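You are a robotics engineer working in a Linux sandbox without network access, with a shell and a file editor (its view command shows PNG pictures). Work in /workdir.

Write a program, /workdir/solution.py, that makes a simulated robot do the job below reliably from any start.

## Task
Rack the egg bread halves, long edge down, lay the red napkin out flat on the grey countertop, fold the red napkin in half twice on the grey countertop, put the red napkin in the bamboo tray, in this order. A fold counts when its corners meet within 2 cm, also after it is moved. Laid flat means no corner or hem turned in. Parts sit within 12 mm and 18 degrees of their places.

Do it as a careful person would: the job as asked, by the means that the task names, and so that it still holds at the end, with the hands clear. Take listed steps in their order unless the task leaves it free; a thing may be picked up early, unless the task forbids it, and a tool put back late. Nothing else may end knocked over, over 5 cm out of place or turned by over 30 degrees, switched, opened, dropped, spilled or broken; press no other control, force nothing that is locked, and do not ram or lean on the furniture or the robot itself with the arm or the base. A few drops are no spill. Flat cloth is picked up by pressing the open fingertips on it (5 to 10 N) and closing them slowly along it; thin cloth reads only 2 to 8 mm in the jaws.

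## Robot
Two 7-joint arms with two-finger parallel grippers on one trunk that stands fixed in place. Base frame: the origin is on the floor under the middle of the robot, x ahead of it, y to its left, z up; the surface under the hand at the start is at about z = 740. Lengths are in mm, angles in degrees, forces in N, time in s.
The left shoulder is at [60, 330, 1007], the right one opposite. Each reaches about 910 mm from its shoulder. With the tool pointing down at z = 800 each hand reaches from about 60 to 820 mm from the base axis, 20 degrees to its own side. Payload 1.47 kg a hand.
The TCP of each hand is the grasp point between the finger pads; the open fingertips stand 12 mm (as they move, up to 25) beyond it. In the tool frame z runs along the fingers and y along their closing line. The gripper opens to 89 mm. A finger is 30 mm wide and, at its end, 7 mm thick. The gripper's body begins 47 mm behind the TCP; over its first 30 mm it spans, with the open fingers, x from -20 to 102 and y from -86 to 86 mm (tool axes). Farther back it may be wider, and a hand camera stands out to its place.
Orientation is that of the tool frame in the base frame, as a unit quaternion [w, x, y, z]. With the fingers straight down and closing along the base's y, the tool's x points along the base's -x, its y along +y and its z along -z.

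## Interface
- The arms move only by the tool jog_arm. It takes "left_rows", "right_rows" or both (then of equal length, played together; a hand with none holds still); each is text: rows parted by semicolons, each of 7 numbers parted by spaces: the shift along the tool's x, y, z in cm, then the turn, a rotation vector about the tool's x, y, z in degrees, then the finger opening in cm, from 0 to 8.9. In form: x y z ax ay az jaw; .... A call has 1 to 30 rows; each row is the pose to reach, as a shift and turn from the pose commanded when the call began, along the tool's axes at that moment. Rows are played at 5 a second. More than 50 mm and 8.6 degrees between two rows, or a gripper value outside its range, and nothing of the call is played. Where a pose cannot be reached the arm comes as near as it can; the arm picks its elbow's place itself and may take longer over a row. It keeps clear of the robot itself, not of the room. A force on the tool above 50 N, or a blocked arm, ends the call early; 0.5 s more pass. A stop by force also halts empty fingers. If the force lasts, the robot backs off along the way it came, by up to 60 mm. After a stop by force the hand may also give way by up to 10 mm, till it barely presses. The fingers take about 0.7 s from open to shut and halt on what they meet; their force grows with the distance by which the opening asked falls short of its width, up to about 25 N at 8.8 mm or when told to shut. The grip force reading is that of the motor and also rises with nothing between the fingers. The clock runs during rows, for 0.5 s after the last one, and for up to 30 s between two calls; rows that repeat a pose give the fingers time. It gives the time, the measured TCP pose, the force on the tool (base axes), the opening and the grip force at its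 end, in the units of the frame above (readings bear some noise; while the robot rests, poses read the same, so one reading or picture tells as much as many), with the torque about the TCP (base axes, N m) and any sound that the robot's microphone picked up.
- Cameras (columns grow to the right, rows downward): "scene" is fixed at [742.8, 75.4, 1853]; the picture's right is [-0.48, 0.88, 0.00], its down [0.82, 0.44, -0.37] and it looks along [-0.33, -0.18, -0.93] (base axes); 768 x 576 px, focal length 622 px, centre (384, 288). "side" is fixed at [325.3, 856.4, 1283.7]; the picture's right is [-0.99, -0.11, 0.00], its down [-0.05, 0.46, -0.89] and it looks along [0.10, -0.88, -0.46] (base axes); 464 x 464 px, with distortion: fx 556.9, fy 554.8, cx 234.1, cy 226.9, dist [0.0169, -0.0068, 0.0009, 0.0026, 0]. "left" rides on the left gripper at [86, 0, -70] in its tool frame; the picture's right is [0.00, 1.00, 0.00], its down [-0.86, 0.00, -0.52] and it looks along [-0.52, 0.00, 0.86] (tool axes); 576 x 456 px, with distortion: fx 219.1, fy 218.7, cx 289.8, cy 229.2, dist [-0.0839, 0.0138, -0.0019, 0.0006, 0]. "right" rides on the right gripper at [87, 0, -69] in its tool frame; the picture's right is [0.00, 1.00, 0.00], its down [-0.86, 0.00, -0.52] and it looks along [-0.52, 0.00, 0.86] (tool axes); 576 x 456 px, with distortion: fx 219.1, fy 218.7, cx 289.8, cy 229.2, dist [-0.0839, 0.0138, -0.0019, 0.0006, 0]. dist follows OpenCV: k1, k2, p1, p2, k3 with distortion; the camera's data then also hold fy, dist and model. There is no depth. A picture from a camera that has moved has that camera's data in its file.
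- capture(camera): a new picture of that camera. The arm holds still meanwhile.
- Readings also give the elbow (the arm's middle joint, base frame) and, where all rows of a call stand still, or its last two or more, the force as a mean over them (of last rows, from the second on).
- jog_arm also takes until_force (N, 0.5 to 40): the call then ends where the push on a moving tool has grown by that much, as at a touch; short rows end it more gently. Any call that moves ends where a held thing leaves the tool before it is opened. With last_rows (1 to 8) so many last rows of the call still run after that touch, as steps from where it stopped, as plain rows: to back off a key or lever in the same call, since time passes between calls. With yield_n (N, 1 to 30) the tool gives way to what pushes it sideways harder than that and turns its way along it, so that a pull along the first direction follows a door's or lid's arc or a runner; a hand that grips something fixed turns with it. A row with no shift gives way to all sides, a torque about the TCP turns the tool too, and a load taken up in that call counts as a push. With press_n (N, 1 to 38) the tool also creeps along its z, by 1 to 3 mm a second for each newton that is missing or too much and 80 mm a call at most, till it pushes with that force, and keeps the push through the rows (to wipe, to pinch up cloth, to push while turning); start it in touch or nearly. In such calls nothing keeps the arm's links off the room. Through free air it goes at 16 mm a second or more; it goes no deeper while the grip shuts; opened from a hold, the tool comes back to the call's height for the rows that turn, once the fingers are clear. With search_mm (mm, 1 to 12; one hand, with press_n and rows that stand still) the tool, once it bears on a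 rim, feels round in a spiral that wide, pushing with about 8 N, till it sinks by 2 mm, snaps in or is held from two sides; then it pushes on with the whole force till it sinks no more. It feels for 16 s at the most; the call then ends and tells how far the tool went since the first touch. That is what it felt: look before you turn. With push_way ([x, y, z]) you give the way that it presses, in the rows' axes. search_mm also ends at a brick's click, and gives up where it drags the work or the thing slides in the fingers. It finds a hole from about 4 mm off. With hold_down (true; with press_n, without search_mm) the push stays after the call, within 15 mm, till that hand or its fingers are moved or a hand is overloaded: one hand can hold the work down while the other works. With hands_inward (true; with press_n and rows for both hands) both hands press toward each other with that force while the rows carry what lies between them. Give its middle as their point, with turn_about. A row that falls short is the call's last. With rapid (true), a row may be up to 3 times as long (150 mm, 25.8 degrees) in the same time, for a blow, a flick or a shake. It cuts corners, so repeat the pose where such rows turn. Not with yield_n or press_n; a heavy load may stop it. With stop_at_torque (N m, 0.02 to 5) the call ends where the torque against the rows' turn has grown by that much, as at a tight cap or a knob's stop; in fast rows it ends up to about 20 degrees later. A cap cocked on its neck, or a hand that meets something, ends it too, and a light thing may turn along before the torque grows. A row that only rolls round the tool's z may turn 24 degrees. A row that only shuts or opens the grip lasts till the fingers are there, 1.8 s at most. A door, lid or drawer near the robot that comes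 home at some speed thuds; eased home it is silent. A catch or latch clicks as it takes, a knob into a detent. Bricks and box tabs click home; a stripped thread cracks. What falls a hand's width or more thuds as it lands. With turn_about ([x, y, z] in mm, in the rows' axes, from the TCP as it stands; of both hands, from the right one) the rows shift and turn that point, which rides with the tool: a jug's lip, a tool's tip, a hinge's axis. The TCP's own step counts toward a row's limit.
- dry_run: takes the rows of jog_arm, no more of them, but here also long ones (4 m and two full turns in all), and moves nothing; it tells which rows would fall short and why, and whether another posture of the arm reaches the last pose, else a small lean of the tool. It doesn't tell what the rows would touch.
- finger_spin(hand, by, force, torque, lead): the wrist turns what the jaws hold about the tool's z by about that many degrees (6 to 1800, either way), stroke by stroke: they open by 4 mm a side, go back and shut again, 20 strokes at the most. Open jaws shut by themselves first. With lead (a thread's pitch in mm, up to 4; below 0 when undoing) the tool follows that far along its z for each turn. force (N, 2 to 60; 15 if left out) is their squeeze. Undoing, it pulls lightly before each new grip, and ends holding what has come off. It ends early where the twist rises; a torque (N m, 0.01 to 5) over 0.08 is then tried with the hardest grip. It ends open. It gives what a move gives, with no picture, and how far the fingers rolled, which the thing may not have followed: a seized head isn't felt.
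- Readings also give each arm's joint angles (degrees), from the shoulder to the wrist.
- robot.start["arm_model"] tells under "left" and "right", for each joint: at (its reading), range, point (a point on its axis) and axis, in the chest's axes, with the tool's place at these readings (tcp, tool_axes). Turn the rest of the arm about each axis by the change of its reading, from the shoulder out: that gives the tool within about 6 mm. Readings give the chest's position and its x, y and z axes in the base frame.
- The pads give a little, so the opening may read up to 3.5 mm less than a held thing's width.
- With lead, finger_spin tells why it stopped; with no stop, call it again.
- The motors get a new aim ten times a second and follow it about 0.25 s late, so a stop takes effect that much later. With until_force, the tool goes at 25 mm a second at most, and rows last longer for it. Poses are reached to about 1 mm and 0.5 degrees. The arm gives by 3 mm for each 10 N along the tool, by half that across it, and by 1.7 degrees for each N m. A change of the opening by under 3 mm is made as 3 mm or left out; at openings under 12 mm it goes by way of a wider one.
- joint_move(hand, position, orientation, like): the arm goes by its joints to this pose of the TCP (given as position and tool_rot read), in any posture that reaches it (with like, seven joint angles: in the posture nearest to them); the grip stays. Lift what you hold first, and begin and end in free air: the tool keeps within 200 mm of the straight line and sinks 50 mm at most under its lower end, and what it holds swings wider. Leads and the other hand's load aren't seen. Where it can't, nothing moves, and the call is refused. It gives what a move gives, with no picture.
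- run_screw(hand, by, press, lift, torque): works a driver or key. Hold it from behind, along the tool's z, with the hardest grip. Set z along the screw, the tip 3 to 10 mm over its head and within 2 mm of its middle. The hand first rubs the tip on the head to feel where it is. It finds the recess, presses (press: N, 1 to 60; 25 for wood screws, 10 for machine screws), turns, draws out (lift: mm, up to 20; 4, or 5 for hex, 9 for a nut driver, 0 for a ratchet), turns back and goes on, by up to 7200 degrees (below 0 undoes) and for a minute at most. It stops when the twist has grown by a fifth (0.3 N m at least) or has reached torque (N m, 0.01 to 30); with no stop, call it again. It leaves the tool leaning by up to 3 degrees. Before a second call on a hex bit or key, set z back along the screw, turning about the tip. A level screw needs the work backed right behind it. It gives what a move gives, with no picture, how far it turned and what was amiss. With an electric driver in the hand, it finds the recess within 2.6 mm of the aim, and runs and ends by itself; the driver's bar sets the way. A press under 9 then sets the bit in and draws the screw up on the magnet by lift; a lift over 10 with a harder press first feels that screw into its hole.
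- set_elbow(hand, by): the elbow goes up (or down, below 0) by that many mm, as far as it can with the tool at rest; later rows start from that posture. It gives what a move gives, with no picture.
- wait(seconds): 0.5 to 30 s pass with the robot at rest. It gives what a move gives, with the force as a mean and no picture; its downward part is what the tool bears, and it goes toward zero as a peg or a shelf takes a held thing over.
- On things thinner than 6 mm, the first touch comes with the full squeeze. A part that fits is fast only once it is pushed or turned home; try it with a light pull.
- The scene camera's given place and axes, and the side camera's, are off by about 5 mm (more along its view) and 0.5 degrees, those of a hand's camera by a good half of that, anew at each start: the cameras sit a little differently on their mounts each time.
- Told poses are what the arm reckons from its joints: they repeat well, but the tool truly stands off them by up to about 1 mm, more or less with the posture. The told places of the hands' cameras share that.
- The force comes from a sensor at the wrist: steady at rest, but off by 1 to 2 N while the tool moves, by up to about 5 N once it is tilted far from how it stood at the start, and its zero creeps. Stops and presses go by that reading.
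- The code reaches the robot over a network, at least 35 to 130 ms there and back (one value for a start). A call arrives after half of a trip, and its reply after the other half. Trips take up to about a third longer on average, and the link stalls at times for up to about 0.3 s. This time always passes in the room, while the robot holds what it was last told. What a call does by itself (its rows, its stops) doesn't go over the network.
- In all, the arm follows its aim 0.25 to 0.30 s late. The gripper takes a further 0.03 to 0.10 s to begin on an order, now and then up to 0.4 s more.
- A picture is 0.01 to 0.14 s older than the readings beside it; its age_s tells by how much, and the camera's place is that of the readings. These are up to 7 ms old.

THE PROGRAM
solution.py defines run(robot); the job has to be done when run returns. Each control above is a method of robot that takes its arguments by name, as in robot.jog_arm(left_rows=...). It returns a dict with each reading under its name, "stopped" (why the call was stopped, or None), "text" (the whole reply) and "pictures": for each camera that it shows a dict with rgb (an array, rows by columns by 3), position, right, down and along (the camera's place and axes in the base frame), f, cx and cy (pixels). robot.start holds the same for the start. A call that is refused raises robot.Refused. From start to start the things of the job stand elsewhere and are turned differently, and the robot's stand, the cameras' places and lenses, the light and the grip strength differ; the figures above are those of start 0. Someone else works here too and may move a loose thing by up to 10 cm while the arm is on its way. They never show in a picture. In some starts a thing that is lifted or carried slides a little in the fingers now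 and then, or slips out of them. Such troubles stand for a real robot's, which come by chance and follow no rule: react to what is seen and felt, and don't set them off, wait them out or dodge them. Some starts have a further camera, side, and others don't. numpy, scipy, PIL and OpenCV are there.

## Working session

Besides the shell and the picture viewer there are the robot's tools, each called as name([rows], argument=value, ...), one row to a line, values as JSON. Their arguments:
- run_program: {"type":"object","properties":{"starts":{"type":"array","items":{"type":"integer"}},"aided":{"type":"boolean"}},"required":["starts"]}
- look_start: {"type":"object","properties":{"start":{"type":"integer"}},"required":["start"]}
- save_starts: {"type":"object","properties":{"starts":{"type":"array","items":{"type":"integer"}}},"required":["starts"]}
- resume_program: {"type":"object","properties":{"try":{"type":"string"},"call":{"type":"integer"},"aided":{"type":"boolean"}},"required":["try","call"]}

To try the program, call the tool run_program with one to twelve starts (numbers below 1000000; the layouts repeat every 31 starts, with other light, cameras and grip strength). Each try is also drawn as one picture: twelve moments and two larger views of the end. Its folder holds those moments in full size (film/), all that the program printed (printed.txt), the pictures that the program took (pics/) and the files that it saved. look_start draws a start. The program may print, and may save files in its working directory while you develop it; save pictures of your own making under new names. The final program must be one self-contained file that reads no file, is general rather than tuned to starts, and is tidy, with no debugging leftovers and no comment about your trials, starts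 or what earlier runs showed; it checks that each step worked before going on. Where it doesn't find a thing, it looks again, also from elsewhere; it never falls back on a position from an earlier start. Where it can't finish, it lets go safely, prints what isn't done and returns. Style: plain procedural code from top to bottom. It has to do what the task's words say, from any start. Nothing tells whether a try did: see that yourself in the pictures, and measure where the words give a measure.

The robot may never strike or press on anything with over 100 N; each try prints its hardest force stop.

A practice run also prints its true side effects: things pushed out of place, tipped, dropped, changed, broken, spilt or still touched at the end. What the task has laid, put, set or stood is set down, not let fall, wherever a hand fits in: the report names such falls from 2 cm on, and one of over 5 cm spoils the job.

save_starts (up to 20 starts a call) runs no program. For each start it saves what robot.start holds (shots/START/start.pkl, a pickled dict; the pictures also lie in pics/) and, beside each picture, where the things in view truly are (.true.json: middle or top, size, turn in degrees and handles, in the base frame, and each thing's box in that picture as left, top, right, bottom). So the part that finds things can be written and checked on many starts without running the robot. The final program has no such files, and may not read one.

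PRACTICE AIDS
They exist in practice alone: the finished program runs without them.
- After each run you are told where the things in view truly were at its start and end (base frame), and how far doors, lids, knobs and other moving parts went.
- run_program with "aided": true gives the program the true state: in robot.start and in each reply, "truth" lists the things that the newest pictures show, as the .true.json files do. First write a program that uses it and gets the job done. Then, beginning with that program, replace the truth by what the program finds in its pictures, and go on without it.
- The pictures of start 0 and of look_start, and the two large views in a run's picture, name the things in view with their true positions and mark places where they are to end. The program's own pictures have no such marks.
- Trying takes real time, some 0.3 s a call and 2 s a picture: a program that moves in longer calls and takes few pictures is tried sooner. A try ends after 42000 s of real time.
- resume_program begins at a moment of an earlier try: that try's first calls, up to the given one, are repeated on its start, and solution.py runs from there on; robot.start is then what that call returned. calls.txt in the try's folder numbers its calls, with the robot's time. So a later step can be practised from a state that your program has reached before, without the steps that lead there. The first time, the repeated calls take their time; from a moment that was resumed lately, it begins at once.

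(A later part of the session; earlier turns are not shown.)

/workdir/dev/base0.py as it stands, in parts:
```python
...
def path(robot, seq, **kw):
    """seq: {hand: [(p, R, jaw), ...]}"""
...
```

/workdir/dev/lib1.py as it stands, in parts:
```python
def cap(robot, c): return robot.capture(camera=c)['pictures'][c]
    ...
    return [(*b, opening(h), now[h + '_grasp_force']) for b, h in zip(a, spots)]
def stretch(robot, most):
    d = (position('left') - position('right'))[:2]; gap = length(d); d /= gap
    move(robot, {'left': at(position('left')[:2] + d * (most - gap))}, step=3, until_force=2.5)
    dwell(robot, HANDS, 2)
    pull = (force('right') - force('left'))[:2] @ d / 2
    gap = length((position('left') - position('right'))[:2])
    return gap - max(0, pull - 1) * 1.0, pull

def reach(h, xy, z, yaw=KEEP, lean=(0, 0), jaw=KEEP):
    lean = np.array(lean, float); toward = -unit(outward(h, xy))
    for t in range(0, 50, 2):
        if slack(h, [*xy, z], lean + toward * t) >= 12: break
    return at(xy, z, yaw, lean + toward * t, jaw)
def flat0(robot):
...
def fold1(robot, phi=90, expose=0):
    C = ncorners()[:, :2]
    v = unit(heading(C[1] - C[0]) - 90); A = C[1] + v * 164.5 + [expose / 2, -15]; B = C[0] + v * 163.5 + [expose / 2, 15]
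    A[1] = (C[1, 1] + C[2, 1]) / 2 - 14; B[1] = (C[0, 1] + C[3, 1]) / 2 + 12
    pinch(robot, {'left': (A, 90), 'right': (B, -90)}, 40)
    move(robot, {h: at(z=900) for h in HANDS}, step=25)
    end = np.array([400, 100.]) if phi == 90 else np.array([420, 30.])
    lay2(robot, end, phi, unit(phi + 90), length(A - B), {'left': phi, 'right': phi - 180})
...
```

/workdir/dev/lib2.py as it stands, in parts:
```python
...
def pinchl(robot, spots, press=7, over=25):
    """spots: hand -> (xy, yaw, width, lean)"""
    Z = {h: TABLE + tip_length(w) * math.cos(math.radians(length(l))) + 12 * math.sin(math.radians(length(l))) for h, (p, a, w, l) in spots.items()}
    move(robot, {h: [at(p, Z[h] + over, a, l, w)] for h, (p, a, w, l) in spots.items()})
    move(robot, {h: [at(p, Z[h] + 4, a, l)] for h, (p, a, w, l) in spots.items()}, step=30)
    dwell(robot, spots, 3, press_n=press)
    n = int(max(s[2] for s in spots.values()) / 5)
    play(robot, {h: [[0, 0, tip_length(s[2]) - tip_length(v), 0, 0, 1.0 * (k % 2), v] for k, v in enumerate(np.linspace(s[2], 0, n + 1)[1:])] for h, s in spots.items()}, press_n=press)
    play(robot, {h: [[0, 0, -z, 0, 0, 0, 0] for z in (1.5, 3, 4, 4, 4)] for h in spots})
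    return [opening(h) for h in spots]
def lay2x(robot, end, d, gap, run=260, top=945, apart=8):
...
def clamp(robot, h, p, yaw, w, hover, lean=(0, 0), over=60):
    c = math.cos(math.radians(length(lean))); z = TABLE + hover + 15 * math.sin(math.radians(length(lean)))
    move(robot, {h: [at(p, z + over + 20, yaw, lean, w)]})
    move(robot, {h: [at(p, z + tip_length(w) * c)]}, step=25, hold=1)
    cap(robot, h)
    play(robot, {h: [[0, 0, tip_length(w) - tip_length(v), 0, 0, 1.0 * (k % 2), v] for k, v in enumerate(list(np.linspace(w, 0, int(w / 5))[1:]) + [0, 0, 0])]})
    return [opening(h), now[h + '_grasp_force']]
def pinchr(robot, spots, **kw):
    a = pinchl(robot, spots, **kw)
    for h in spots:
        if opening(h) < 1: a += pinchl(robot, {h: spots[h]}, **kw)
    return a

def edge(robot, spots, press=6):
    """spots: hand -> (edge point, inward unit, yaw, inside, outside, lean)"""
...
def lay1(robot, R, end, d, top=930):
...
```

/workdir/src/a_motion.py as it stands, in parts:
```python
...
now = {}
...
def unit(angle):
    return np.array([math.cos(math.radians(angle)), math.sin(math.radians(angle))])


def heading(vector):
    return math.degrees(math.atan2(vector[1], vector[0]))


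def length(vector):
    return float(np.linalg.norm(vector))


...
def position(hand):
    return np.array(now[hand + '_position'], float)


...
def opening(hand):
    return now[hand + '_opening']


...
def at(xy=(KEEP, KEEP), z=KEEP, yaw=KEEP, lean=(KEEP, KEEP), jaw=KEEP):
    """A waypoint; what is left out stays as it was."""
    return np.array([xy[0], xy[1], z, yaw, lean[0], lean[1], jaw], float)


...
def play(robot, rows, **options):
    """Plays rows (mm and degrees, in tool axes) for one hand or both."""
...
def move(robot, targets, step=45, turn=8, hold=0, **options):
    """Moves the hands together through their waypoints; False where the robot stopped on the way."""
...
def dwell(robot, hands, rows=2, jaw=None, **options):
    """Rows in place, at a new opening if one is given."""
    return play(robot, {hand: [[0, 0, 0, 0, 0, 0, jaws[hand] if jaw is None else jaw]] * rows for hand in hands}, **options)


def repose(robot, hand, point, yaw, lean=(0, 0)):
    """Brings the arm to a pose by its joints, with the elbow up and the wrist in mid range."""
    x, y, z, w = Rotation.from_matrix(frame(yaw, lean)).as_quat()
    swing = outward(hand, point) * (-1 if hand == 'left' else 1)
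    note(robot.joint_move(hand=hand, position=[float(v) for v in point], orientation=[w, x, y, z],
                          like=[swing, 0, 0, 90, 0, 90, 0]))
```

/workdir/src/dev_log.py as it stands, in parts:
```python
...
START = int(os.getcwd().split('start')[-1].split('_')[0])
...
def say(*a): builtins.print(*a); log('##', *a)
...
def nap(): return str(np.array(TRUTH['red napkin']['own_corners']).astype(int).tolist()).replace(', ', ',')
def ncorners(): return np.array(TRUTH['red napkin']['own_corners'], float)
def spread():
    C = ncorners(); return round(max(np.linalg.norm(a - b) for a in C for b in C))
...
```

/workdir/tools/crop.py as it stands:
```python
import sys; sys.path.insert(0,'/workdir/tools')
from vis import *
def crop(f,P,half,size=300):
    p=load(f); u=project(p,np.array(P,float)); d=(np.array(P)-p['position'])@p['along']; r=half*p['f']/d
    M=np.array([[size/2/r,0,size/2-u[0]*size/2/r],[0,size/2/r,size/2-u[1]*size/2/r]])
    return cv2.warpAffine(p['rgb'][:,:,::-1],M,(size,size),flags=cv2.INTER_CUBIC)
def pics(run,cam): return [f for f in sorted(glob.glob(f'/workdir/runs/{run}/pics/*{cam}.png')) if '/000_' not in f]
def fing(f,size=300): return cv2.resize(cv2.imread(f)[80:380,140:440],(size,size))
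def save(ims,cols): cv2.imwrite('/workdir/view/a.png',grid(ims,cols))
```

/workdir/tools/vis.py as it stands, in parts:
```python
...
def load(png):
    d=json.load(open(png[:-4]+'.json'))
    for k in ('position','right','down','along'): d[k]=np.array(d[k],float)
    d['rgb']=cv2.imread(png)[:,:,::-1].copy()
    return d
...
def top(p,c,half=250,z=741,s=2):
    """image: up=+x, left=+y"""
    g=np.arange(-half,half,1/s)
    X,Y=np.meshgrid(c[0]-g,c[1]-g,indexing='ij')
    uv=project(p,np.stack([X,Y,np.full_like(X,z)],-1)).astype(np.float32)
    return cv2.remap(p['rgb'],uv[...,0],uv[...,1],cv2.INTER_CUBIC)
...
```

run_program(starts=[0,31,62,93,124,155,186,217,248,279,310,341], aided=true)

```text
start 0: the program ran to its end; ended at 42 s after 17 calls; force stops 0; side effects: none; picture: runs/020_start0/film.png
truly, at the start (base frame, mm): toast rack middle [685.0, -398.0, 761.0], turned -78.0 degrees; egg bread half middle [324.0, -199.0, 748.0], turned 51.0 degrees; egg bread half middle [438.0, -300.0, 748.0], turned 13.0 degrees; egg bread half middle [690.0, -153.0, 748.0], turned -110.0 degrees; egg bread half middle [582.0, -242.0, 748.0], turned -88.0 degrees; red napkin middle [486.0, -54.0, 755.0], its own corners [[443.0, -83.0, 741.0], [381.0, -41.0, 755.0], [501.0, 114.0, 741.0], [588.0, -142.0, 741.0]], 37% lying open; grey countertop top [548.0, 153.0, 740.0], turned 90.0 degrees; napkin tray top [336.0, -463.0, 745.0], turned -91.0 degrees; bamboo tray middle [336.0, -463.0, 755.0], turned -91.0 degrees
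truly, at the end (base frame, mm): toast rack middle [685.0, -398.0, 761.0], turned -78.0 degrees; egg bread half middle [324.0, -199.0, 748.0], turned 51.0 degrees; egg bread half middle [438.0, -300.0, 748.0], turned 13.0 degrees; egg bread half middle [690.0, -153.0, 748.0], turned -110.0 degrees; egg bread half middle [582.0, -242.0, 748.0], turned -88.0 degrees; red napkin middle [486.0, -50.0, 752.0], its own corners [[416.0, -70.0, 742.0], [451.0, -91.0, 741.0], [430.0, -85.0, 741.0], [679.0, -78.0, 741.0]], 36% lying open; grey countertop top [548.0, 153.0, 740.0], turned 90.0 degrees; napkin tray top [336.0, -463.0, 745.0], turned -91.0 degrees
EXC Trouble('not flat') [('run', 234), ('main', 363), ('flat0', 279)]

start 31: the program ran to its end; ended at 126 s after 73 calls; force stops 0; side effects: none; picture: runs/020_start31/film.png
truly, at the start (base frame, mm): toast rack middle [685.0, -398.0, 761.0], turned -78.0 degrees; egg bread half middle [324.0, -199.0, 748.0], turned 51.0 degrees; egg bread half middle [438.0, -300.0, 748.0], turned 13.0 degrees; egg bread half middle [690.0, -153.0, 748.0], turned -110.0 degrees; egg bread half middle [582.0, -242.0, 748.0], turned -88.0 degrees; red napkin middle [486.0, -54.0, 755.0], its own corners [[443.0, -83.0, 741.0], [381.0, -41.0, 755.0], [501.0, 114.0, 741.0], [588.0, -142.0, 741.0]], 37% lying open; grey countertop top [548.0, 153.0, 740.0], turned 90.0 degrees; napkin tray top [336.0, -463.0, 745.0], turned -91.0 degrees; bamboo tray middle [336.0, -463.0, 755.0], turned -91.0 degrees
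truly, at the end (base frame, mm): toast rack middle [685.0, -398.0, 761.0], turned -78.0 degrees; egg bread half middle [324.0, -199.0, 748.0], turned 51.0 degrees; egg bread half middle [438.0, -300.0, 748.0], turned 13.0 degrees; egg bread half middle [690.0, -153.0, 748.0], turned -110.0 degrees; egg bread half middle [582.0, -242.0, 748.0], turned -88.0 degrees; red napkin middle [454.0, -2.0, 751.0], its own corners [[480.0, 82.0, 741.0], [485.0, 75.0, 741.0], [522.0, 63.0, 749.0], [491.0, 17.0, 740.0]], 23% lying open; grey countertop top [548.0, 153.0, 740.0], turned 90.0 degrees; napkin tray top [336.0, -463.0, 745.0], turned -91.0 degrees
fold1 [[558,-70,741],[558,262,741],[558,267,741],[559,-67,743]]
FOLD2 1 [2.1, 2.7, 4.1] [[529,-57,741],[530,252,741],[535,238,744],[531,-42,744]][[501,189,741],[503,203,741],[491,199,754],[495,184,760]] spread 29 [[506,92,741],[510,97,742],[497,87,743],[500,70,741]]
MOVED 26 [3.6, 3.6] [[514,91,741],[515,95,742],[503,83,743],[506,70,741]][[485,161,742],[492,194,745],[488,204,772],[508,126,741]] spread 66 [[480,82,741],[485,75,741],[522,63,749],[491,17,740]]

start 62: the program ran to its end; ended at 132 s after 73 calls; force stops 0; side effects: none; picture: runs/020_start62/film.png
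truly, at the start (base frame, mm): toast rack middle [685.0, -398.0, 761.0], turned -78.0 degrees; egg bread half middle [324.0, -199.0, 748.0], turned 51.0 degrees; egg bread half middle [438.0, -300.0, 748.0], turned 13.0 degrees; egg bread half middle [690.0, -153.0, 748.0], turned -110.0 degrees; egg bread half middle [582.0, -242.0, 748.0], turned -88.0 degrees; red napkin middle [486.0, -54.0, 755.0], its own corners [[443.0, -83.0, 741.0], [381.0, -41.0, 755.0], [501.0, 114.0, 741.0], [588.0, -142.0, 741.0]], 37% lying open; grey countertop top [548.0, 153.0, 740.0], turned 90.0 degrees; napkin tray top [336.0, -463.0, 745.0], turned -91.0 degrees; bamboo tray middle [336.0, -463.0, 755.0], turned -91.0 degrees
truly, at the end (base frame, mm): toast rack middle [685.0, -398.0, 761.0], turned -78.0 degrees; egg bread half middle [324.0, -199.0, 748.0], turned 51.0 degrees; egg bread half middle [438.0, -300.0, 748.0], turned 13.0 degrees; egg bread half middle [690.0, -153.0, 748.0], turned -110.0 degrees; egg bread half middle [582.0, -242.0, 748.0], turned -88.0 degrees; red napkin middle [447.0, -2.0, 746.0], its own corners [[506.0, 119.0, 742.0], [508.0, 64.0, 743.0], [512.0, 61.0, 744.0], [526.0, 84.0, 742.0]], 28% lying open; grey countertop top [548.0, 153.0, 740.0], turned 90.0 degrees; napkin tray top [336.0, -463.0, 745.0], turned -91.0 degrees
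fold1 [[559,-71,741],[559,262,741],[558,264,741],[559,-66,744]]
FOLD2 2 [1.9, 7.2, 3.3] [[526,-31,741],[526,216,741],[522,216,742],[527,-24,743]][[475,199,762],[463,201,758],[454,219,768],[492,187,781]] spread 40 [[486,69,741],[476,76,741],[474,71,743],[502,45,742]]
MOVED 34 [6.5, 2.4] [[502,69,742],[491,67,742],[489,63,744],[514,45,743]][[509,212,741],[497,195,772],[498,212,779],[506,177,741]] spread 58 [[506,119,742],[508,64,743],[512,61,744],[526,84,742]]

start 93: the program ran to its end; ended at 126 s after 73 calls; force stops 0; side effects: none; picture: runs/020_start93/film.png
truly, at the start (base frame, mm): toast rack middle [686.0, -397.0, 761.0], turned -78.0 degrees; egg bread half middle [324.0, -199.0, 748.0], turned 51.0 degrees; egg bread half middle [438.0, -300.0, 748.0], turned 13.0 degrees; egg bread half middle [690.0, -152.0, 748.0], turned -110.0 degrees; egg bread half middle [582.0, -242.0, 748.0], turned -88.0 degrees; red napkin middle [486.0, -53.0, 755.0], its own corners [[443.0, -82.0, 741.0], [381.0, -41.0, 755.0], [501.0, 114.0, 741.0], [589.0, -141.0, 741.0]], 37% lying open; grey countertop top [548.0, 153.0, 740.0], turned 90.0 degrees; napkin tray top [336.0, -463.0, 745.0], turned -91.0 degrees; bamboo tray middle [336.0, -463.0, 755.0], turned -91.0 degrees
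truly, at the end (base frame, mm): toast rack middle [686.0, -397.0, 761.0], turned -78.0 degrees; egg bread half middle [324.0, -199.0, 748.0], turned 51.0 degrees; egg bread half middle [438.0, -300.0, 748.0], turned 13.0 degrees; egg bread half middle [690.0, -152.0, 748.0], turned -110.0 degrees; egg bread half middle [582.0, -242.0, 748.0], turned -88.0 degrees; red napkin middle [443.0, 9.0, 743.0], its own corners [[518.0, 94.0, 741.0], [511.0, 100.0, 741.0], [516.0, 93.0, 742.0], [518.0, 81.0, 741.0]], 26% lying open; grey countertop top [548.0, 153.0, 740.0], turned 90.0 degrees; napkin tray top [336.0, -463.0, 745.0], turned -91.0 degrees
fold1 [[559,-72,741],[558,260,741],[558,264,741],[560,-66,744]]
FOLD2 3 [3.6, 2.4, 27.9] [[532,-12,741],[528,209,741],[528,202,742],[534,-4,746]][[496,191,780],[490,193,775],[493,199,784],[499,178,793]] spread 24 [[501,54,741],[495,59,741],[498,51,743],[501,36,741]]
MOVED 18 [4.1, 4.1] [[508,59,741],[503,65,741],[506,58,742],[507,42,741]][[514,198,741],[510,205,741],[517,200,748],[516,187,749]] spread 20 [[518,94,741],[511,100,741],[516,93,742],[518,81,741]]

start 124: the program ran to its end; ended at 132 s after 73 calls; force stops 0; side effects: none; picture: runs/020_start124/film.png
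truly, at the start (base frame, mm): toast rack middle [685.0, -398.0, 761.0], turned -78.0 degrees; egg bread half middle [324.0, -199.0, 748.0], turned 51.0 degrees; egg bread half middle [438.0, -300.0, 748.0], turned 13.0 degrees; egg bread half middle [690.0, -153.0, 748.0], turned -110.0 degrees; egg bread half middle [582.0, -242.0, 748.0], turned -88.0 degrees; red napkin middle [486.0, -54.0, 755.0], its own corners [[443.0, -83.0, 741.0], [381.0, -41.0, 755.0], [501.0, 114.0, 741.0], [588.0, -142.0, 741.0]], 37% lying open; grey countertop top [548.0, 153.0, 740.0], turned 90.0 degrees; napkin tray top [336.0, -463.0, 745.0], turned -91.0 degrees; bamboo tray middle [336.0, -463.0, 755.0], turned -91.0 degrees
truly, at the end (base frame, mm): toast rack middle [685.0, -398.0, 761.0], turned -78.0 degrees; egg bread half middle [324.0, -199.0, 748.0], turned 51.0 degrees; egg bread half middle [438.0, -300.0, 748.0], turned 13.0 degrees; egg bread half middle [690.0, -153.0, 748.0], turned -110.0 degrees; egg bread half middle [582.0, -242.0, 748.0], turned -88.0 degrees; red napkin middle [426.0, 9.0, 747.0], its own corners [[452.0, 118.0, 743.0], [462.0, 113.0, 744.0], [481.0, 100.0, 749.0], [451.0, 112.0, 742.0]], 25% lying open; grey countertop top [548.0, 153.0, 740.0], turned 90.0 degrees; napkin tray top [336.0, -463.0, 745.0], turned -91.0 degrees
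fold1 [[559,-69,741],[560,263,741],[562,267,744],[560,-66,745]]
FOLD2 4 [4.3, 3.2, 3.0] [[532,-22,741],[534,214,741],[537,213,746],[533,-19,745]][[491,198,763],[493,200,762],[492,213,770],[493,187,769]] spread 11 [[503,70,743],[502,72,744],[504,67,751],[503,61,742]]
MOVED 26 [3.2, 3.2] [[511,69,742],[510,71,742],[514,57,747],[510,60,741]][[444,190,742],[433,221,741],[454,227,741],[445,179,741]] spread 35 [[452,118,743],[462,113,744],[481,100,749],[451,112,742]]

start 155: the program ran to its end; ended at 125 s after 73 calls; force stops 0; side effects: none; picture: runs/020_start155/film.png
truly, at the start (base frame, mm): toast rack middle [686.0, -397.0, 761.0], turned -78.0 degrees; egg bread half middle [324.0, -199.0, 748.0], turned 51.0 degrees; egg bread half middle [438.0, -300.0, 748.0], turned 13.0 degrees; egg bread half middle [690.0, -152.0, 748.0], turned -110.0 degrees; egg bread half middle [582.0, -242.0, 748.0], turned -88.0 degrees; red napkin middle [486.0, -53.0, 755.0], its own corners [[443.0, -82.0, 741.0], [381.0, -41.0, 755.0], [501.0, 114.0, 741.0], [589.0, -141.0, 741.0]], 37% lying open; grey countertop top [548.0, 153.0, 740.0], turned 90.0 degrees; napkin tray top [336.0, -463.0, 745.0], turned -91.0 degrees; bamboo tray middle [336.0, -463.0, 755.0], turned -91.0 degrees
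truly, at the end (base frame, mm): toast rack middle [686.0, -397.0, 761.0], turned -78.0 degrees; egg bread half middle [324.0, -199.0, 748.0], turned 51.0 degrees; egg bread half middle [438.0, -300.0, 748.0], turned 13.0 degrees; egg bread half middle [690.0, -152.0, 748.0], turned -110.0 degrees; egg bread half middle [582.0, -242.0, 748.0], turned -88.0 degrees; red napkin middle [453.0, 5.0, 744.0], its own corners [[527.0, 97.0, 744.0], [507.0, 104.0, 742.0], [469.0, 72.0, 743.0], [526.0, 86.0, 742.0]], 26% lying open; grey countertop top [548.0, 153.0, 740.0], turned 90.0 degrees; napkin tray top [336.0, -463.0, 745.0], turned -91.0 degrees
fold1 [[559,-72,741],[559,262,741],[559,267,741],[560,-67,744]]
FOLD2 5 [2.7, 2.7, 28.5] [[540,-26,741],[539,221,741],[537,217,743],[541,-23,744]][[505,206,777],[502,208,775],[494,208,778],[511,191,783]] spread 13 [[512,60,742],[512,63,743],[508,61,745],[514,50,742]]
MOVED 34 [6.8, 5.9] [[508,73,742],[507,76,742],[502,66,744],[511,63,741]][[523,180,741],[509,175,740],[467,203,774],[519,174,745]] spread 63 [[527,97,744],[507,104,742],[469,72,743],[526,86,742]]

start 186: the program ran to its end; ended at 133 s after 73 calls; force stops 0; side effects: none; picture: runs/020_start186/film.png
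truly, at the start (base frame, mm): toast rack middle [686.0, -397.0, 761.0], turned -78.0 degrees; egg bread half middle [324.0, -199.0, 748.0], turned 51.0 degrees; egg bread half middle [438.0, -300.0, 748.0], turned 13.0 degrees; egg bread half middle [690.0, -152.0, 748.0], turned -110.0 degrees; egg bread half middle [582.0, -242.0, 748.0], turned -88.0 degrees; red napkin middle [486.0, -53.0, 755.0], its own corners [[443.0, -82.0, 741.0], [381.0, -41.0, 755.0], [501.0, 114.0, 741.0], [589.0, -141.0, 741.0]], 37% lying open; grey countertop top [548.0, 153.0, 740.0], turned 90.0 degrees; napkin tray top [336.0, -463.0, 745.0], turned -91.0 degrees; bamboo tray middle [336.0, -463.0, 755.0], turned -91.0 degrees
truly, at the end (base frame, mm): toast rack middle [686.0, -397.0, 761.0], turned -78.0 degrees; egg bread half middle [324.0, -199.0, 748.0], turned 51.0 degrees; egg bread half middle [438.0, -300.0, 748.0], turned 13.0 degrees; egg bread half middle [690.0, -152.0, 748.0], turned -110.0 degrees; egg bread half middle [582.0, -242.0, 748.0], turned -88.0 degrees; red napkin middle [451.0, 2.0, 751.0], its own corners [[500.0, 96.0, 743.0], [513.0, 83.0, 741.0], [510.0, 79.0, 743.0], [466.0, 53.0, 756.0]], 22% lying open; grey countertop top [548.0, 153.0, 740.0], turned 90.0 degrees; napkin tray top [336.0, -463.0, 745.0], turned -91.0 degrees
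fold1 [[558,-71,741],[560,262,741],[560,266,741],[559,-66,744]]
FOLD2 6 [6.8, 2.8, 21.9] [[522,-20,741],[539,205,741],[534,196,742],[524,-10,744]][[488,192,771],[514,196,790],[487,197,791],[494,171,788]] spread 26 [[490,62,741],[513,49,741],[489,50,744],[493,38,741]]
MOVED 18 [4.0, 3.7] [[500,56,741],[522,40,741],[500,43,744],[501,32,741]][[491,167,741],[504,207,752],[501,236,762],[459,140,741]] spread 58 [[500,96,743],[513,83,741],[510,79,743],[466,53,756]]

start 217: the program ran to its end; ended at 141 s after 73 calls; force stops 0; side effects: none; picture: runs/020_start217/film.png
truly, at the start (base frame, mm): toast rack middle [685.0, -398.0, 761.0], turned -78.0 degrees; egg bread half middle [324.0, -199.0, 748.0], turned 51.0 degrees; egg bread half middle [438.0, -300.0, 748.0], turned 13.0 degrees; egg bread half middle [690.0, -153.0, 748.0], turned -110.0 degrees; egg bread half middle [582.0, -242.0, 748.0], turned -88.0 degrees; red napkin middle [486.0, -54.0, 755.0], its own corners [[443.0, -83.0, 741.0], [381.0, -41.0, 755.0], [501.0, 114.0, 741.0], [588.0, -142.0, 741.0]], 37% lying open; grey countertop top [548.0, 153.0, 740.0], turned 90.0 degrees; napkin tray top [336.0, -463.0, 745.0], turned -91.0 degrees; bamboo tray middle [336.0, -463.0, 755.0], turned -91.0 degrees
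truly, at the end (base frame, mm): toast rack middle [685.0, -398.0, 761.0], turned -78.0 degrees; egg bread half middle [324.0, -199.0, 748.0], turned 51.0 degrees; egg bread half middle [438.0, -300.0, 748.0], turned 13.0 degrees; egg bread half middle [690.0, -153.0, 748.0], turned -110.0 degrees; egg bread half middle [582.0, -242.0, 748.0], turned -88.0 degrees; red napkin middle [462.0, 56.0, 751.0], its own corners [[537.0, 99.0, 741.0], [545.0, 97.0, 741.0], [532.0, 47.0, 746.0], [512.0, 68.0, 741.0]], 28% lying open; grey countertop top [548.0, 153.0, 740.0], turned 90.0 degrees; napkin tray top [336.0, -463.0, 745.0], turned -91.0 degrees
fold1 [[559,-69,741],[561,263,741],[563,265,742],[560,-63,745]]
FOLD2 7 [7.6, 2.5, 26.8] [[545,-44,741],[534,246,741],[537,213,743],[545,-14,746]][[525,199,745],[519,201,744],[497,204,771],[519,184,777]] spread 37 [[536,87,741],[531,90,741],[511,68,743],[527,53,740]]
MOVED 26 [1.5, 1.5] [[539,88,741],[534,91,741],[513,67,745],[530,54,740]][[539,96,741],[545,91,742],[540,192,797],[507,71,741]] spread 52 [[537,99,741],[545,97,741],[532,47,746],[512,68,741]]

start 248: the program ran to its end; ended at 141 s after 73 calls; force stops 0; side effects: none; picture: runs/020_start248/film.png
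truly, at the start (base frame, mm): toast rack middle [685.0, -398.0, 761.0], turned -78.0 degrees; egg bread half middle [324.0, -199.0, 748.0], turned 51.0 degrees; egg bread half middle [438.0, -300.0, 748.0], turned 13.0 degrees; egg bread half middle [690.0, -153.0, 748.0], turned -110.0 degrees; egg bread half middle [582.0, -242.0, 748.0], turned -88.0 degrees; red napkin middle [486.0, -54.0, 755.0], its own corners [[443.0, -83.0, 741.0], [381.0, -41.0, 755.0], [501.0, 114.0, 741.0], [588.0, -142.0, 741.0]], 37% lying open; grey countertop top [548.0, 153.0, 740.0], turned 90.0 degrees; napkin tray top [336.0, -463.0, 745.0], turned -91.0 degrees; bamboo tray middle [336.0, -463.0, 755.0], turned -91.0 degrees
truly, at the end (base frame, mm): toast rack middle [685.0, -398.0, 761.0], turned -78.0 degrees; egg bread half middle [324.0, -199.0, 748.0], turned 51.0 degrees; egg bread half middle [438.0, -300.0, 748.0], turned 13.0 degrees; egg bread half middle [690.0, -153.0, 748.0], turned -110.0 degrees; egg bread half middle [582.0, -242.0, 748.0], turned -88.0 degrees; red napkin middle [447.0, 3.0, 744.0], its own corners [[524.0, 88.0, 744.0], [510.0, 96.0, 741.0], [542.0, 55.0, 743.0], [522.0, 78.0, 742.0]], 27% lying open; grey countertop top [548.0, 153.0, 740.0], turned 90.0 degrees; napkin tray top [336.0, -463.0, 745.0], turned -91.0 degrees
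fold1 [[558,-72,741],[561,261,741],[559,264,741],[559,-68,745]]
FOLD2 8 [2.8, 3.9, 2.6] [[540,-28,741],[543,220,741],[538,218,742],[541,-24,746]][[513,188,780],[514,189,779],[509,192,784],[511,177,786]] spread 13 [[518,55,742],[518,57,743],[514,54,744],[519,44,742]]
MOVED 34 [6.7, 6.4] [[519,64,742],[519,65,743],[516,51,744],[520,52,742]][[518,182,741],[505,175,741],[482,240,765],[514,174,746]] spread 52 [[524,88,744],[510,96,741],[542,55,743],[522,78,742]]

start 279: the program ran to its end; ended at 98 s after 51 calls; force stops 0; side effects: none; picture: runs/020_start279/film.png
truly, at the start (base frame, mm): toast rack middle [686.0, -397.0, 761.0], turned -78.0 degrees; egg bread half middle [324.0, -199.0, 748.0], turned 51.0 degrees; egg bread half middle [438.0, -300.0, 748.0], turned 13.0 degrees; egg bread half middle [690.0, -152.0, 748.0], turned -110.0 degrees; egg bread half middle [582.0, -242.0, 748.0], turned -88.0 degrees; red napkin middle [486.0, -53.0, 755.0], its own corners [[443.0, -82.0, 741.0], [381.0, -41.0, 755.0], [501.0, 114.0, 741.0], [589.0, -141.0, 741.0]], 37% lying open; grey countertop top [548.0, 153.0, 740.0], turned 90.0 degrees; napkin tray top [336.0, -463.0, 745.0], turned -91.0 degrees; bamboo tray middle [336.0, -463.0, 755.0], turned -91.0 degrees
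truly, at the end (base frame, mm): toast rack middle [686.0, -397.0, 761.0], turned -78.0 degrees; egg bread half middle [324.0, -199.0, 748.0], turned 51.0 degrees; egg bread half middle [438.0, -300.0, 748.0], turned 13.0 degrees; egg bread half middle [690.0, -152.0, 748.0], turned -110.0 degrees; egg bread half middle [582.0, -242.0, 748.0], turned -88.0 degrees; red napkin middle [468.0, 159.0, 746.0], its own corners [[426.0, 54.0, 741.0], [547.0, 228.0, 741.0], [547.0, 232.0, 741.0], [566.0, 202.0, 745.0]], 24% lying open; grey countertop top [548.0, 153.0, 740.0], turned 90.0 degrees; napkin tray top [336.0, -463.0, 745.0], turned -91.0 degrees
fold1 [[560,-72,741],[560,259,741],[560,264,741],[560,-69,743]]
FOLD2 9 [1.6, 2.0] [[416,-8,741],[547,230,741],[547,233,741],[562,76,839]] spread 215 [[426,54,741],[547,228,741],[547,232,741],[566,202,745]]

start 310: the program ran to its end; ended at 92 s after 51 calls; force stops 0; side effects: none; picture: runs/020_start310/film.png
truly, at the start (base frame, mm): toast rack middle [685.0, -398.0, 761.0], turned -78.0 degrees; egg bread half middle [324.0, -199.0, 748.0], turned 51.0 degrees; egg bread half middle [438.0, -300.0, 748.0], turned 13.0 degrees; egg bread half middle [690.0, -153.0, 748.0], turned -110.0 degrees; egg bread half middle [582.0, -242.0, 748.0], turned -88.0 degrees; red napkin middle [486.0, -54.0, 755.0], its own corners [[443.0, -83.0, 741.0], [381.0, -41.0, 755.0], [501.0, 114.0, 741.0], [588.0, -142.0, 741.0]], 37% lying open; grey countertop top [548.0, 153.0, 740.0], turned 90.0 degrees; napkin tray top [336.0, -463.0, 745.0], turned -91.0 degrees; bamboo tray middle [336.0, -463.0, 755.0], turned -91.0 degrees
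truly, at the end (base frame, mm): toast rack middle [685.0, -398.0, 761.0], turned -78.0 degrees; egg bread half middle [324.0, -199.0, 748.0], turned 51.0 degrees; egg bread half middle [438.0, -300.0, 748.0], turned 13.0 degrees; egg bread half middle [690.0, -153.0, 748.0], turned -110.0 degrees; egg bread half middle [582.0, -242.0, 748.0], turned -88.0 degrees; red napkin middle [482.0, 98.0, 741.0], its own corners [[559.0, -71.0, 741.0], [559.0, 262.0, 741.0], [556.0, 265.0, 741.0], [560.0, -66.0, 743.0]], 51% lying open; grey countertop top [548.0, 153.0, 740.0], turned 90.0 degrees; napkin tray top [336.0, -463.0, 745.0], turned -91.0 degrees
fold1 [[559,-71,741],[559,262,741],[556,265,741],[560,-66,743]]
FOLD2 10 [0.0, 0.0, 0.0, 0.0] [[559,-71,741],[559,262,741],[556,265,741],[560,-66,743]] spread 336 [[559,-71,741],[559,262,741],[556,265,741],[560,-66,743]]

start 341: the program ran to its end; ended at 39 s after 17 calls; force stops 0; side effects: none; picture: runs/020_start341/film.png
truly, at the start (base frame, mm): toast rack middle [685.0, -398.0, 761.0], turned -78.0 degrees; egg bread half middle [324.0, -199.0, 748.0], turned 51.0 degrees; egg bread half middle [438.0, -300.0, 748.0], turned 13.0 degrees; egg bread half middle [690.0, -153.0, 748.0], turned -110.0 degrees; egg bread half middle [582.0, -242.0, 748.0], turned -88.0 degrees; red napkin middle [486.0, -54.0, 755.0], its own corners [[443.0, -83.0, 741.0], [381.0, -41.0, 755.0], [501.0, 114.0, 741.0], [588.0, -142.0, 741.0]], 37% lying open; grey countertop top [548.0, 153.0, 740.0], turned 90.0 degrees; napkin tray top [336.0, -463.0, 745.0], turned -91.0 degrees; bamboo tray middle [336.0, -463.0, 755.0], turned -91.0 degrees
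truly, at the end (base frame, mm): toast rack middle [685.0, -398.0, 761.0], turned -78.0 degrees; egg bread half middle [324.0, -199.0, 748.0], turned 51.0 degrees; egg bread half middle [438.0, -300.0, 748.0], turned 13.0 degrees; egg bread half middle [690.0, -153.0, 748.0], turned -110.0 degrees; egg bread half middle [582.0, -242.0, 748.0], turned -88.0 degrees; red napkin middle [489.0, -36.0, 751.0], its own corners [[427.0, -75.0, 743.0], [411.0, 22.0, 741.0], [425.0, -131.0, 742.0], [703.0, -72.0, 741.0]], 41% lying open; grey countertop top [548.0, 153.0, 740.0], turned 90.0 degrees; napkin tray top [336.0, -463.0, 745.0], turned -91.0 degrees
EXC Trouble('not flat') [('run', 234), ('main', 363), ('flat0', 279)]
```

```bash
cd /workdir; python3 - <<'E'
import sys; sys.path.insert(0,'tools')
from crop import *
ims=[]
for r in ('020_start31','020_start62','020_start124','020_start155','020_start248'):
    S=pics(r,'side'); R=pics(r,'right')
    f=lambda p: cv2.resize(cv2.imread(p)[110:400,140:440],(250,250))
    ims+=[crop(S[2],(470,100,780),130,250), f(R[2]), f(R[3]), crop(S[4],(440,190,850),130,250), top(load(R[5]),(440,-20),125,745,1)[:,:,::-1]]
save(ims,5)
E
sed -n '3,12p' runs/020_start0/log.txt | cut -c1-170;  sed -n '6,10p' runs/020_start341/log.txt | cut -c1-170
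```

```text
3 37s t=10.4 pinch jog  |l [512,90,814] y52 l-0,0 F[0.3,0.0,-0.3] j40.0/0.0 q7=75 |r [580,-119,813] y-13 l-0,0 F[-0.3,-0.2,-0.2] j40.0/0.2 q7=24
4 44s t=11.5 pinch jog  |l [512,89,768] y52 l-0,-0 F[-0.2,0.5,-0.1] j40.0/0.0 q7=72 |r [579,-119,769] y-13 l-0,0 F[0.0,-0.1,-0.3] j40.0/0.2 q7=22
5 59s t=12.8 pinch jog press_n=7 |l [513,89,765] y52 l-0,-0 F[-0.9,0.3,7.0] j40.4/0.6 q7=72 |r [580,-118,764] y-13 l-0,-0 F[-1.2,-0.1,6.2] j40.4/1.1 q7=22
6 103s t=15.8 pinch jog press_n=7 |l [513,89,766] y51 l-0,0 F[-0.7,1.4,8.5] j7.2/5.1 q7=72 |r [581,-118,766] y-14 l-0,-1 F[-1.2,0.8,7.4] j6.0/3.5 q7=22
7 130s t=17.5 pinch jog  |l [512,89,766] y51 l-0,-0 F[0.5,-0.5,2.7] j6.4/3.1 q7=71 |r [579,-119,766] y-14 l0,-0 F[0.3,0.1,1.8] j2.0/24.6 q7=22
8 148s t=18.8 flat0 jog  |l [488,117,836] y40 l0,-0 F[0.2,0.1,0.2] j0.0/15.8 q7=63 |r [541,-98,834] y-11 l0,-0 F[-0.1,0.0,-0.1] j2.0/24.8 q7=27 STOP stopped in row 3 (lef
9 223s t=25.5 stretch jog until_force=2.5 |l [467,204,836] y40 l0,-0 F[0.1,0.1,0.0] j0.0/16.0 q7=56
10 236s t=26.8 stretch jog until_force=2.5 |l [464,213,836] y40 l0,-0 F[0.6,0.0,0.1] j0.0/16.1 q7=56
11 248s t=27.9 stretch jog  |l [464,213,836] y40 l0,-0 F[0.3,0.1,-0.1] j0.0/16.0 q7=56 |r [541,-98,834] y-11 l0,-0 F[-0.1,0.0,-0.1] j2.0/24.9 q7=27
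12 288s t=31.6 flat0 jog  |l [239,266,1100] y40 l0,-0 F[-0.2,0.1,-0.4] j0.0/15.4 q7=69 |r [239,-55,1100] y-11 l0,-0 F[0.1,-0.2,-0.3] j2.0/25.1 q7=72
6 86s t=14.4 pinch jog press_n=7 |l [514,88,766] y51 l-0,0 F[-0.7,-0.2,6.7] j6.8/4.5 q7=71 |r [582,-118,766] y-14 l-0,-0 F[-0.3,0.3,7.6] j6.1/3.6 q7=23
7 113s t=15.9 pinch jog  |l [512,89,767] y51 l0,0 F[0.5,0.0,2.5] j6.5/2.7 q7=71 |r [580,-119,766] y-14 l-0,-0 F[0.4,-0.4,2.1] j2.1/27.2 q7=23
8 128s t=17.0 flat0 jog  |l [490,114,829] y41 l-0,0 F[-0.3,0.3,-0.4] j0.0/18.9 q7=64 |r [546,-102,828] y-11 l-0,-0 F[0.1,-0.5,-0.3] j2.1/27.2 q7=27 STOP stopped in row 3 
9 199s t=23.6 stretch jog until_force=2.5 |l [468,200,829] y41 l-0,0 F[-0.1,-0.1,0.0] j0.0/19.3 q7=57
10 212s t=24.7 stretch jog until_force=2.5 |l [465,208,829] y41 l-0,0 F[0.2,-0.1,0.1] j0.0/18.8 q7=56
```

View /workdir/view/a.png

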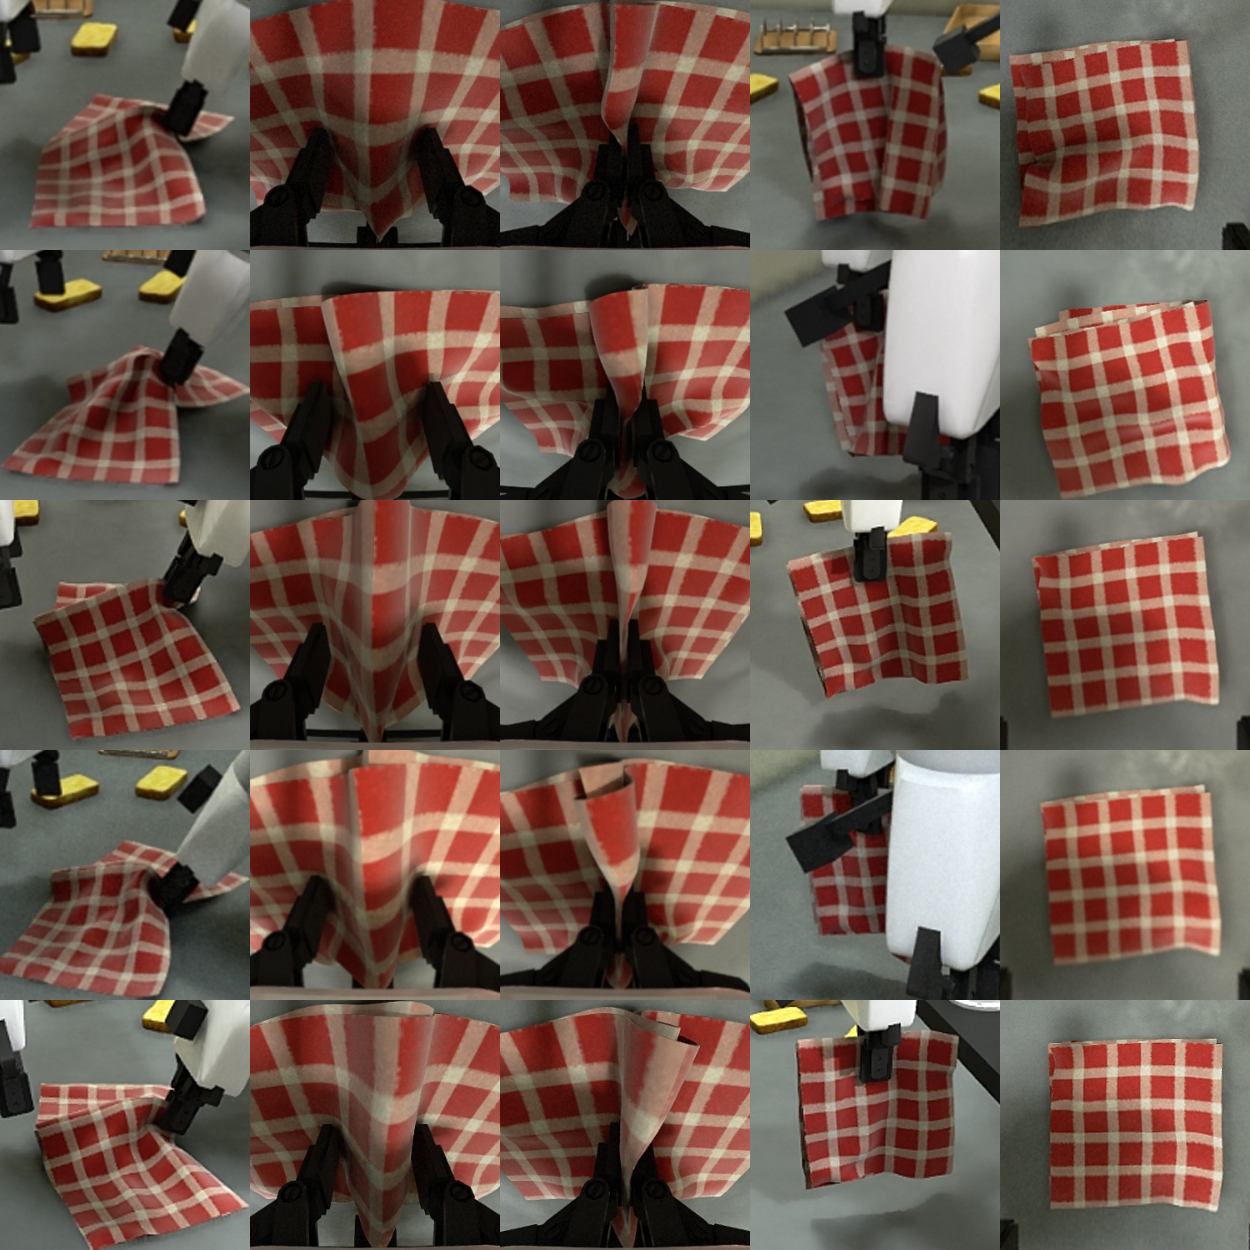

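```bash
cd /workdir; python3 - <<'E'
s=open('dev/lib1.py').read()
s=s.replace("""    play(robot, {h: [[0, 0, -z, 0, 0, 0, 0] for z in (1.5, 3, 4, 4, 4)] for h in spots})
    return [(*b""","""    play(robot, {h: [[0, 0, -z, 0, 0, 0, 0] for z in (1.5, 3, 4, 4, 4)] for h in spots}); squeeze(robot, spots)
    return [(*b""")
s=s.replace("def stretch(","""def squeeze(robot, hands):
    weak = [h for h in hands if now[h + '_grasp_force'] < 12]
    if weak: play(robot, {h: [[0, 0, 0, 0, 0, 0, v] for v in (3.3, 0, 0)] for h in weak})
def stretch(""")
open('dev/lib1.py','w').write(s)
s=open('dev/lib2.py').read()
s=s.replace("for z in (1.5, 3, 4, 4, 4)] for h in spots})\n","for z in (1.5, 3, 4, 4, 4)] for h in spots}); squeeze(robot, spots)\n")
s=s.replace("""    return [opening(h), now[h + '_grasp_force']]""","""    squeeze(robot, [h])
    return [opening(h), now[h + '_grasp_force']]""")
open('dev/lib2.py','w').write(s)
E
cat > dev/e14.py <<'E'
def main(robot):
    k = START // 31 % 12; R = 'right'; L = 'left'
    flat0(robot); info = ''; a = None
    fold1(robot, 90, 0)
    move(robot, {L: at((420, 300), 900, lean=(0, 0)), R: at((470, 100), 900, 0, (0, 0), 84)})
    cap(robot, R); C = ncorners(); y0 = C[:, 1].mean(); xb = C[:, 0].mean(); x0 = xb - 164
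    say('fold1', nap())
    d = np.array([0, -1.]); Z = np.zeros(2)
    repose(robot, L, [x0 - 20, y0 + 60, 900], -150)
    wm, zm, lean, s, hover, w = [(60, 830, 20, 85, 35, 60), (70, 825, 20, 85, 35, 60), (70, 810, 20, 85, 25, 60), (70, 785, 20, 85, 8, 50), (84, 790, 17, 85, 12, 50), (84, 812, 17, 85, 28, 56)][k // 2]
    move(robot, {R: at((xb + 30, y0), 850, 0, (8, 0)), L: at((x0, y0), 850, -180, (0, 0))})
    a = pinchr(robot, {L: (np.array([x0 + 14, y0]), -180, wm, Z)})
    move(robot, {L: at(z=zm, lean=(-lean, 0))}, step=15, hold=1)
    cap(robot, 'side')
    a += clamp(robot, R, np.array([x0 + s, y0]), 0, w, hover, np.array([8., 0]))
    cap(robot, R); cap(robot, 'side'); info = nap()
    dwell(robot, [L], 2, jaw=30)
    move(robot, {L: [at(position(L)[:2] - [45, 0], zm + 35), at((330, 100), 900, lean=(0, 0))]}, step=25)
    repose(robot, L, [130, 560, 950], 40)
    info += lay1(robot, R, np.array([x0 + 50, -50]), d)
    cap(robot, 'side'); c = np.array(TRUTH['red napkin']['centre'][:2])
    move(robot, {R: reach(R, c + [10, 0], 900, 0, (0, 0), 84)})
    cap(robot, R)
    say('FOLD2', k, a, info, 'spread', spread(), nap())
    if spread() > 60: return
    Q = np.array(TRUTH['red napkin']['corners'])[:, :2]; K = ncorners()[:, :2].mean(0)
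    M = max(Q, key=lambda q: length(q - K)); E = min(Q, key=lambda q: q[1] - q[0]); dg = unit(heading(K - M)); al = unit(heading(E - M)); nr = unit(heading(al) + 90)
    t = k % 6; go = d
    if t < 2: a = pinchl(robot, {R: (M + dg * (22, 30)[t], heading(dg), (60, 70)[t], Z)}, press=6); go = -dg
    elif t < 4: a = pinchl(robot, {R: ((M + E) / 2 + nr * (8, 14)[t - 2], heading(nr), (40, 50)[t - 2], Z)}, press=6)
    elif t == 4: a = edge(robot, {R: ((M + E) / 2, nr, heading(al), 14, 14, Z)})
    else: a = edge(robot, {R: (M, dg, heading(dg) - 90, 30, 10, Z)}); go = -dg
    cap(robot, R); info = nap(); P = position(R)[:2]
    move(robot, {R: [at(P + go * 10, 812), at(P + go * 60, 812)]}, step=15); cap(robot, 'side'); info += nap()
    move(robot, {R: [at(P + go * 85, 774)]}, step=15)
    dwell(robot, [R], 2, jaw=26)
    move(robot, {R: [at(P + go * 100, 820)]}, step=15)
    c = np.array(TRUTH['red napkin']['centre'][:2]) + go * 30
    move(robot, {R: reach(R, c + [10, 0], 900, 0, (0, 0), 84)}); cap(robot, R)
    say('MOVED', t, a, info, 'spread', spread(), nap(), TRUTH['red napkin']['top_z'])
E
cat src/a_motion.py src/dev_log.py dev/lib1.py dev/lib2.py dev/e14.py > solution.py; python3 -c "import ast;ast.parse(open('solution.py').read())"
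```

```text
(no output)
```

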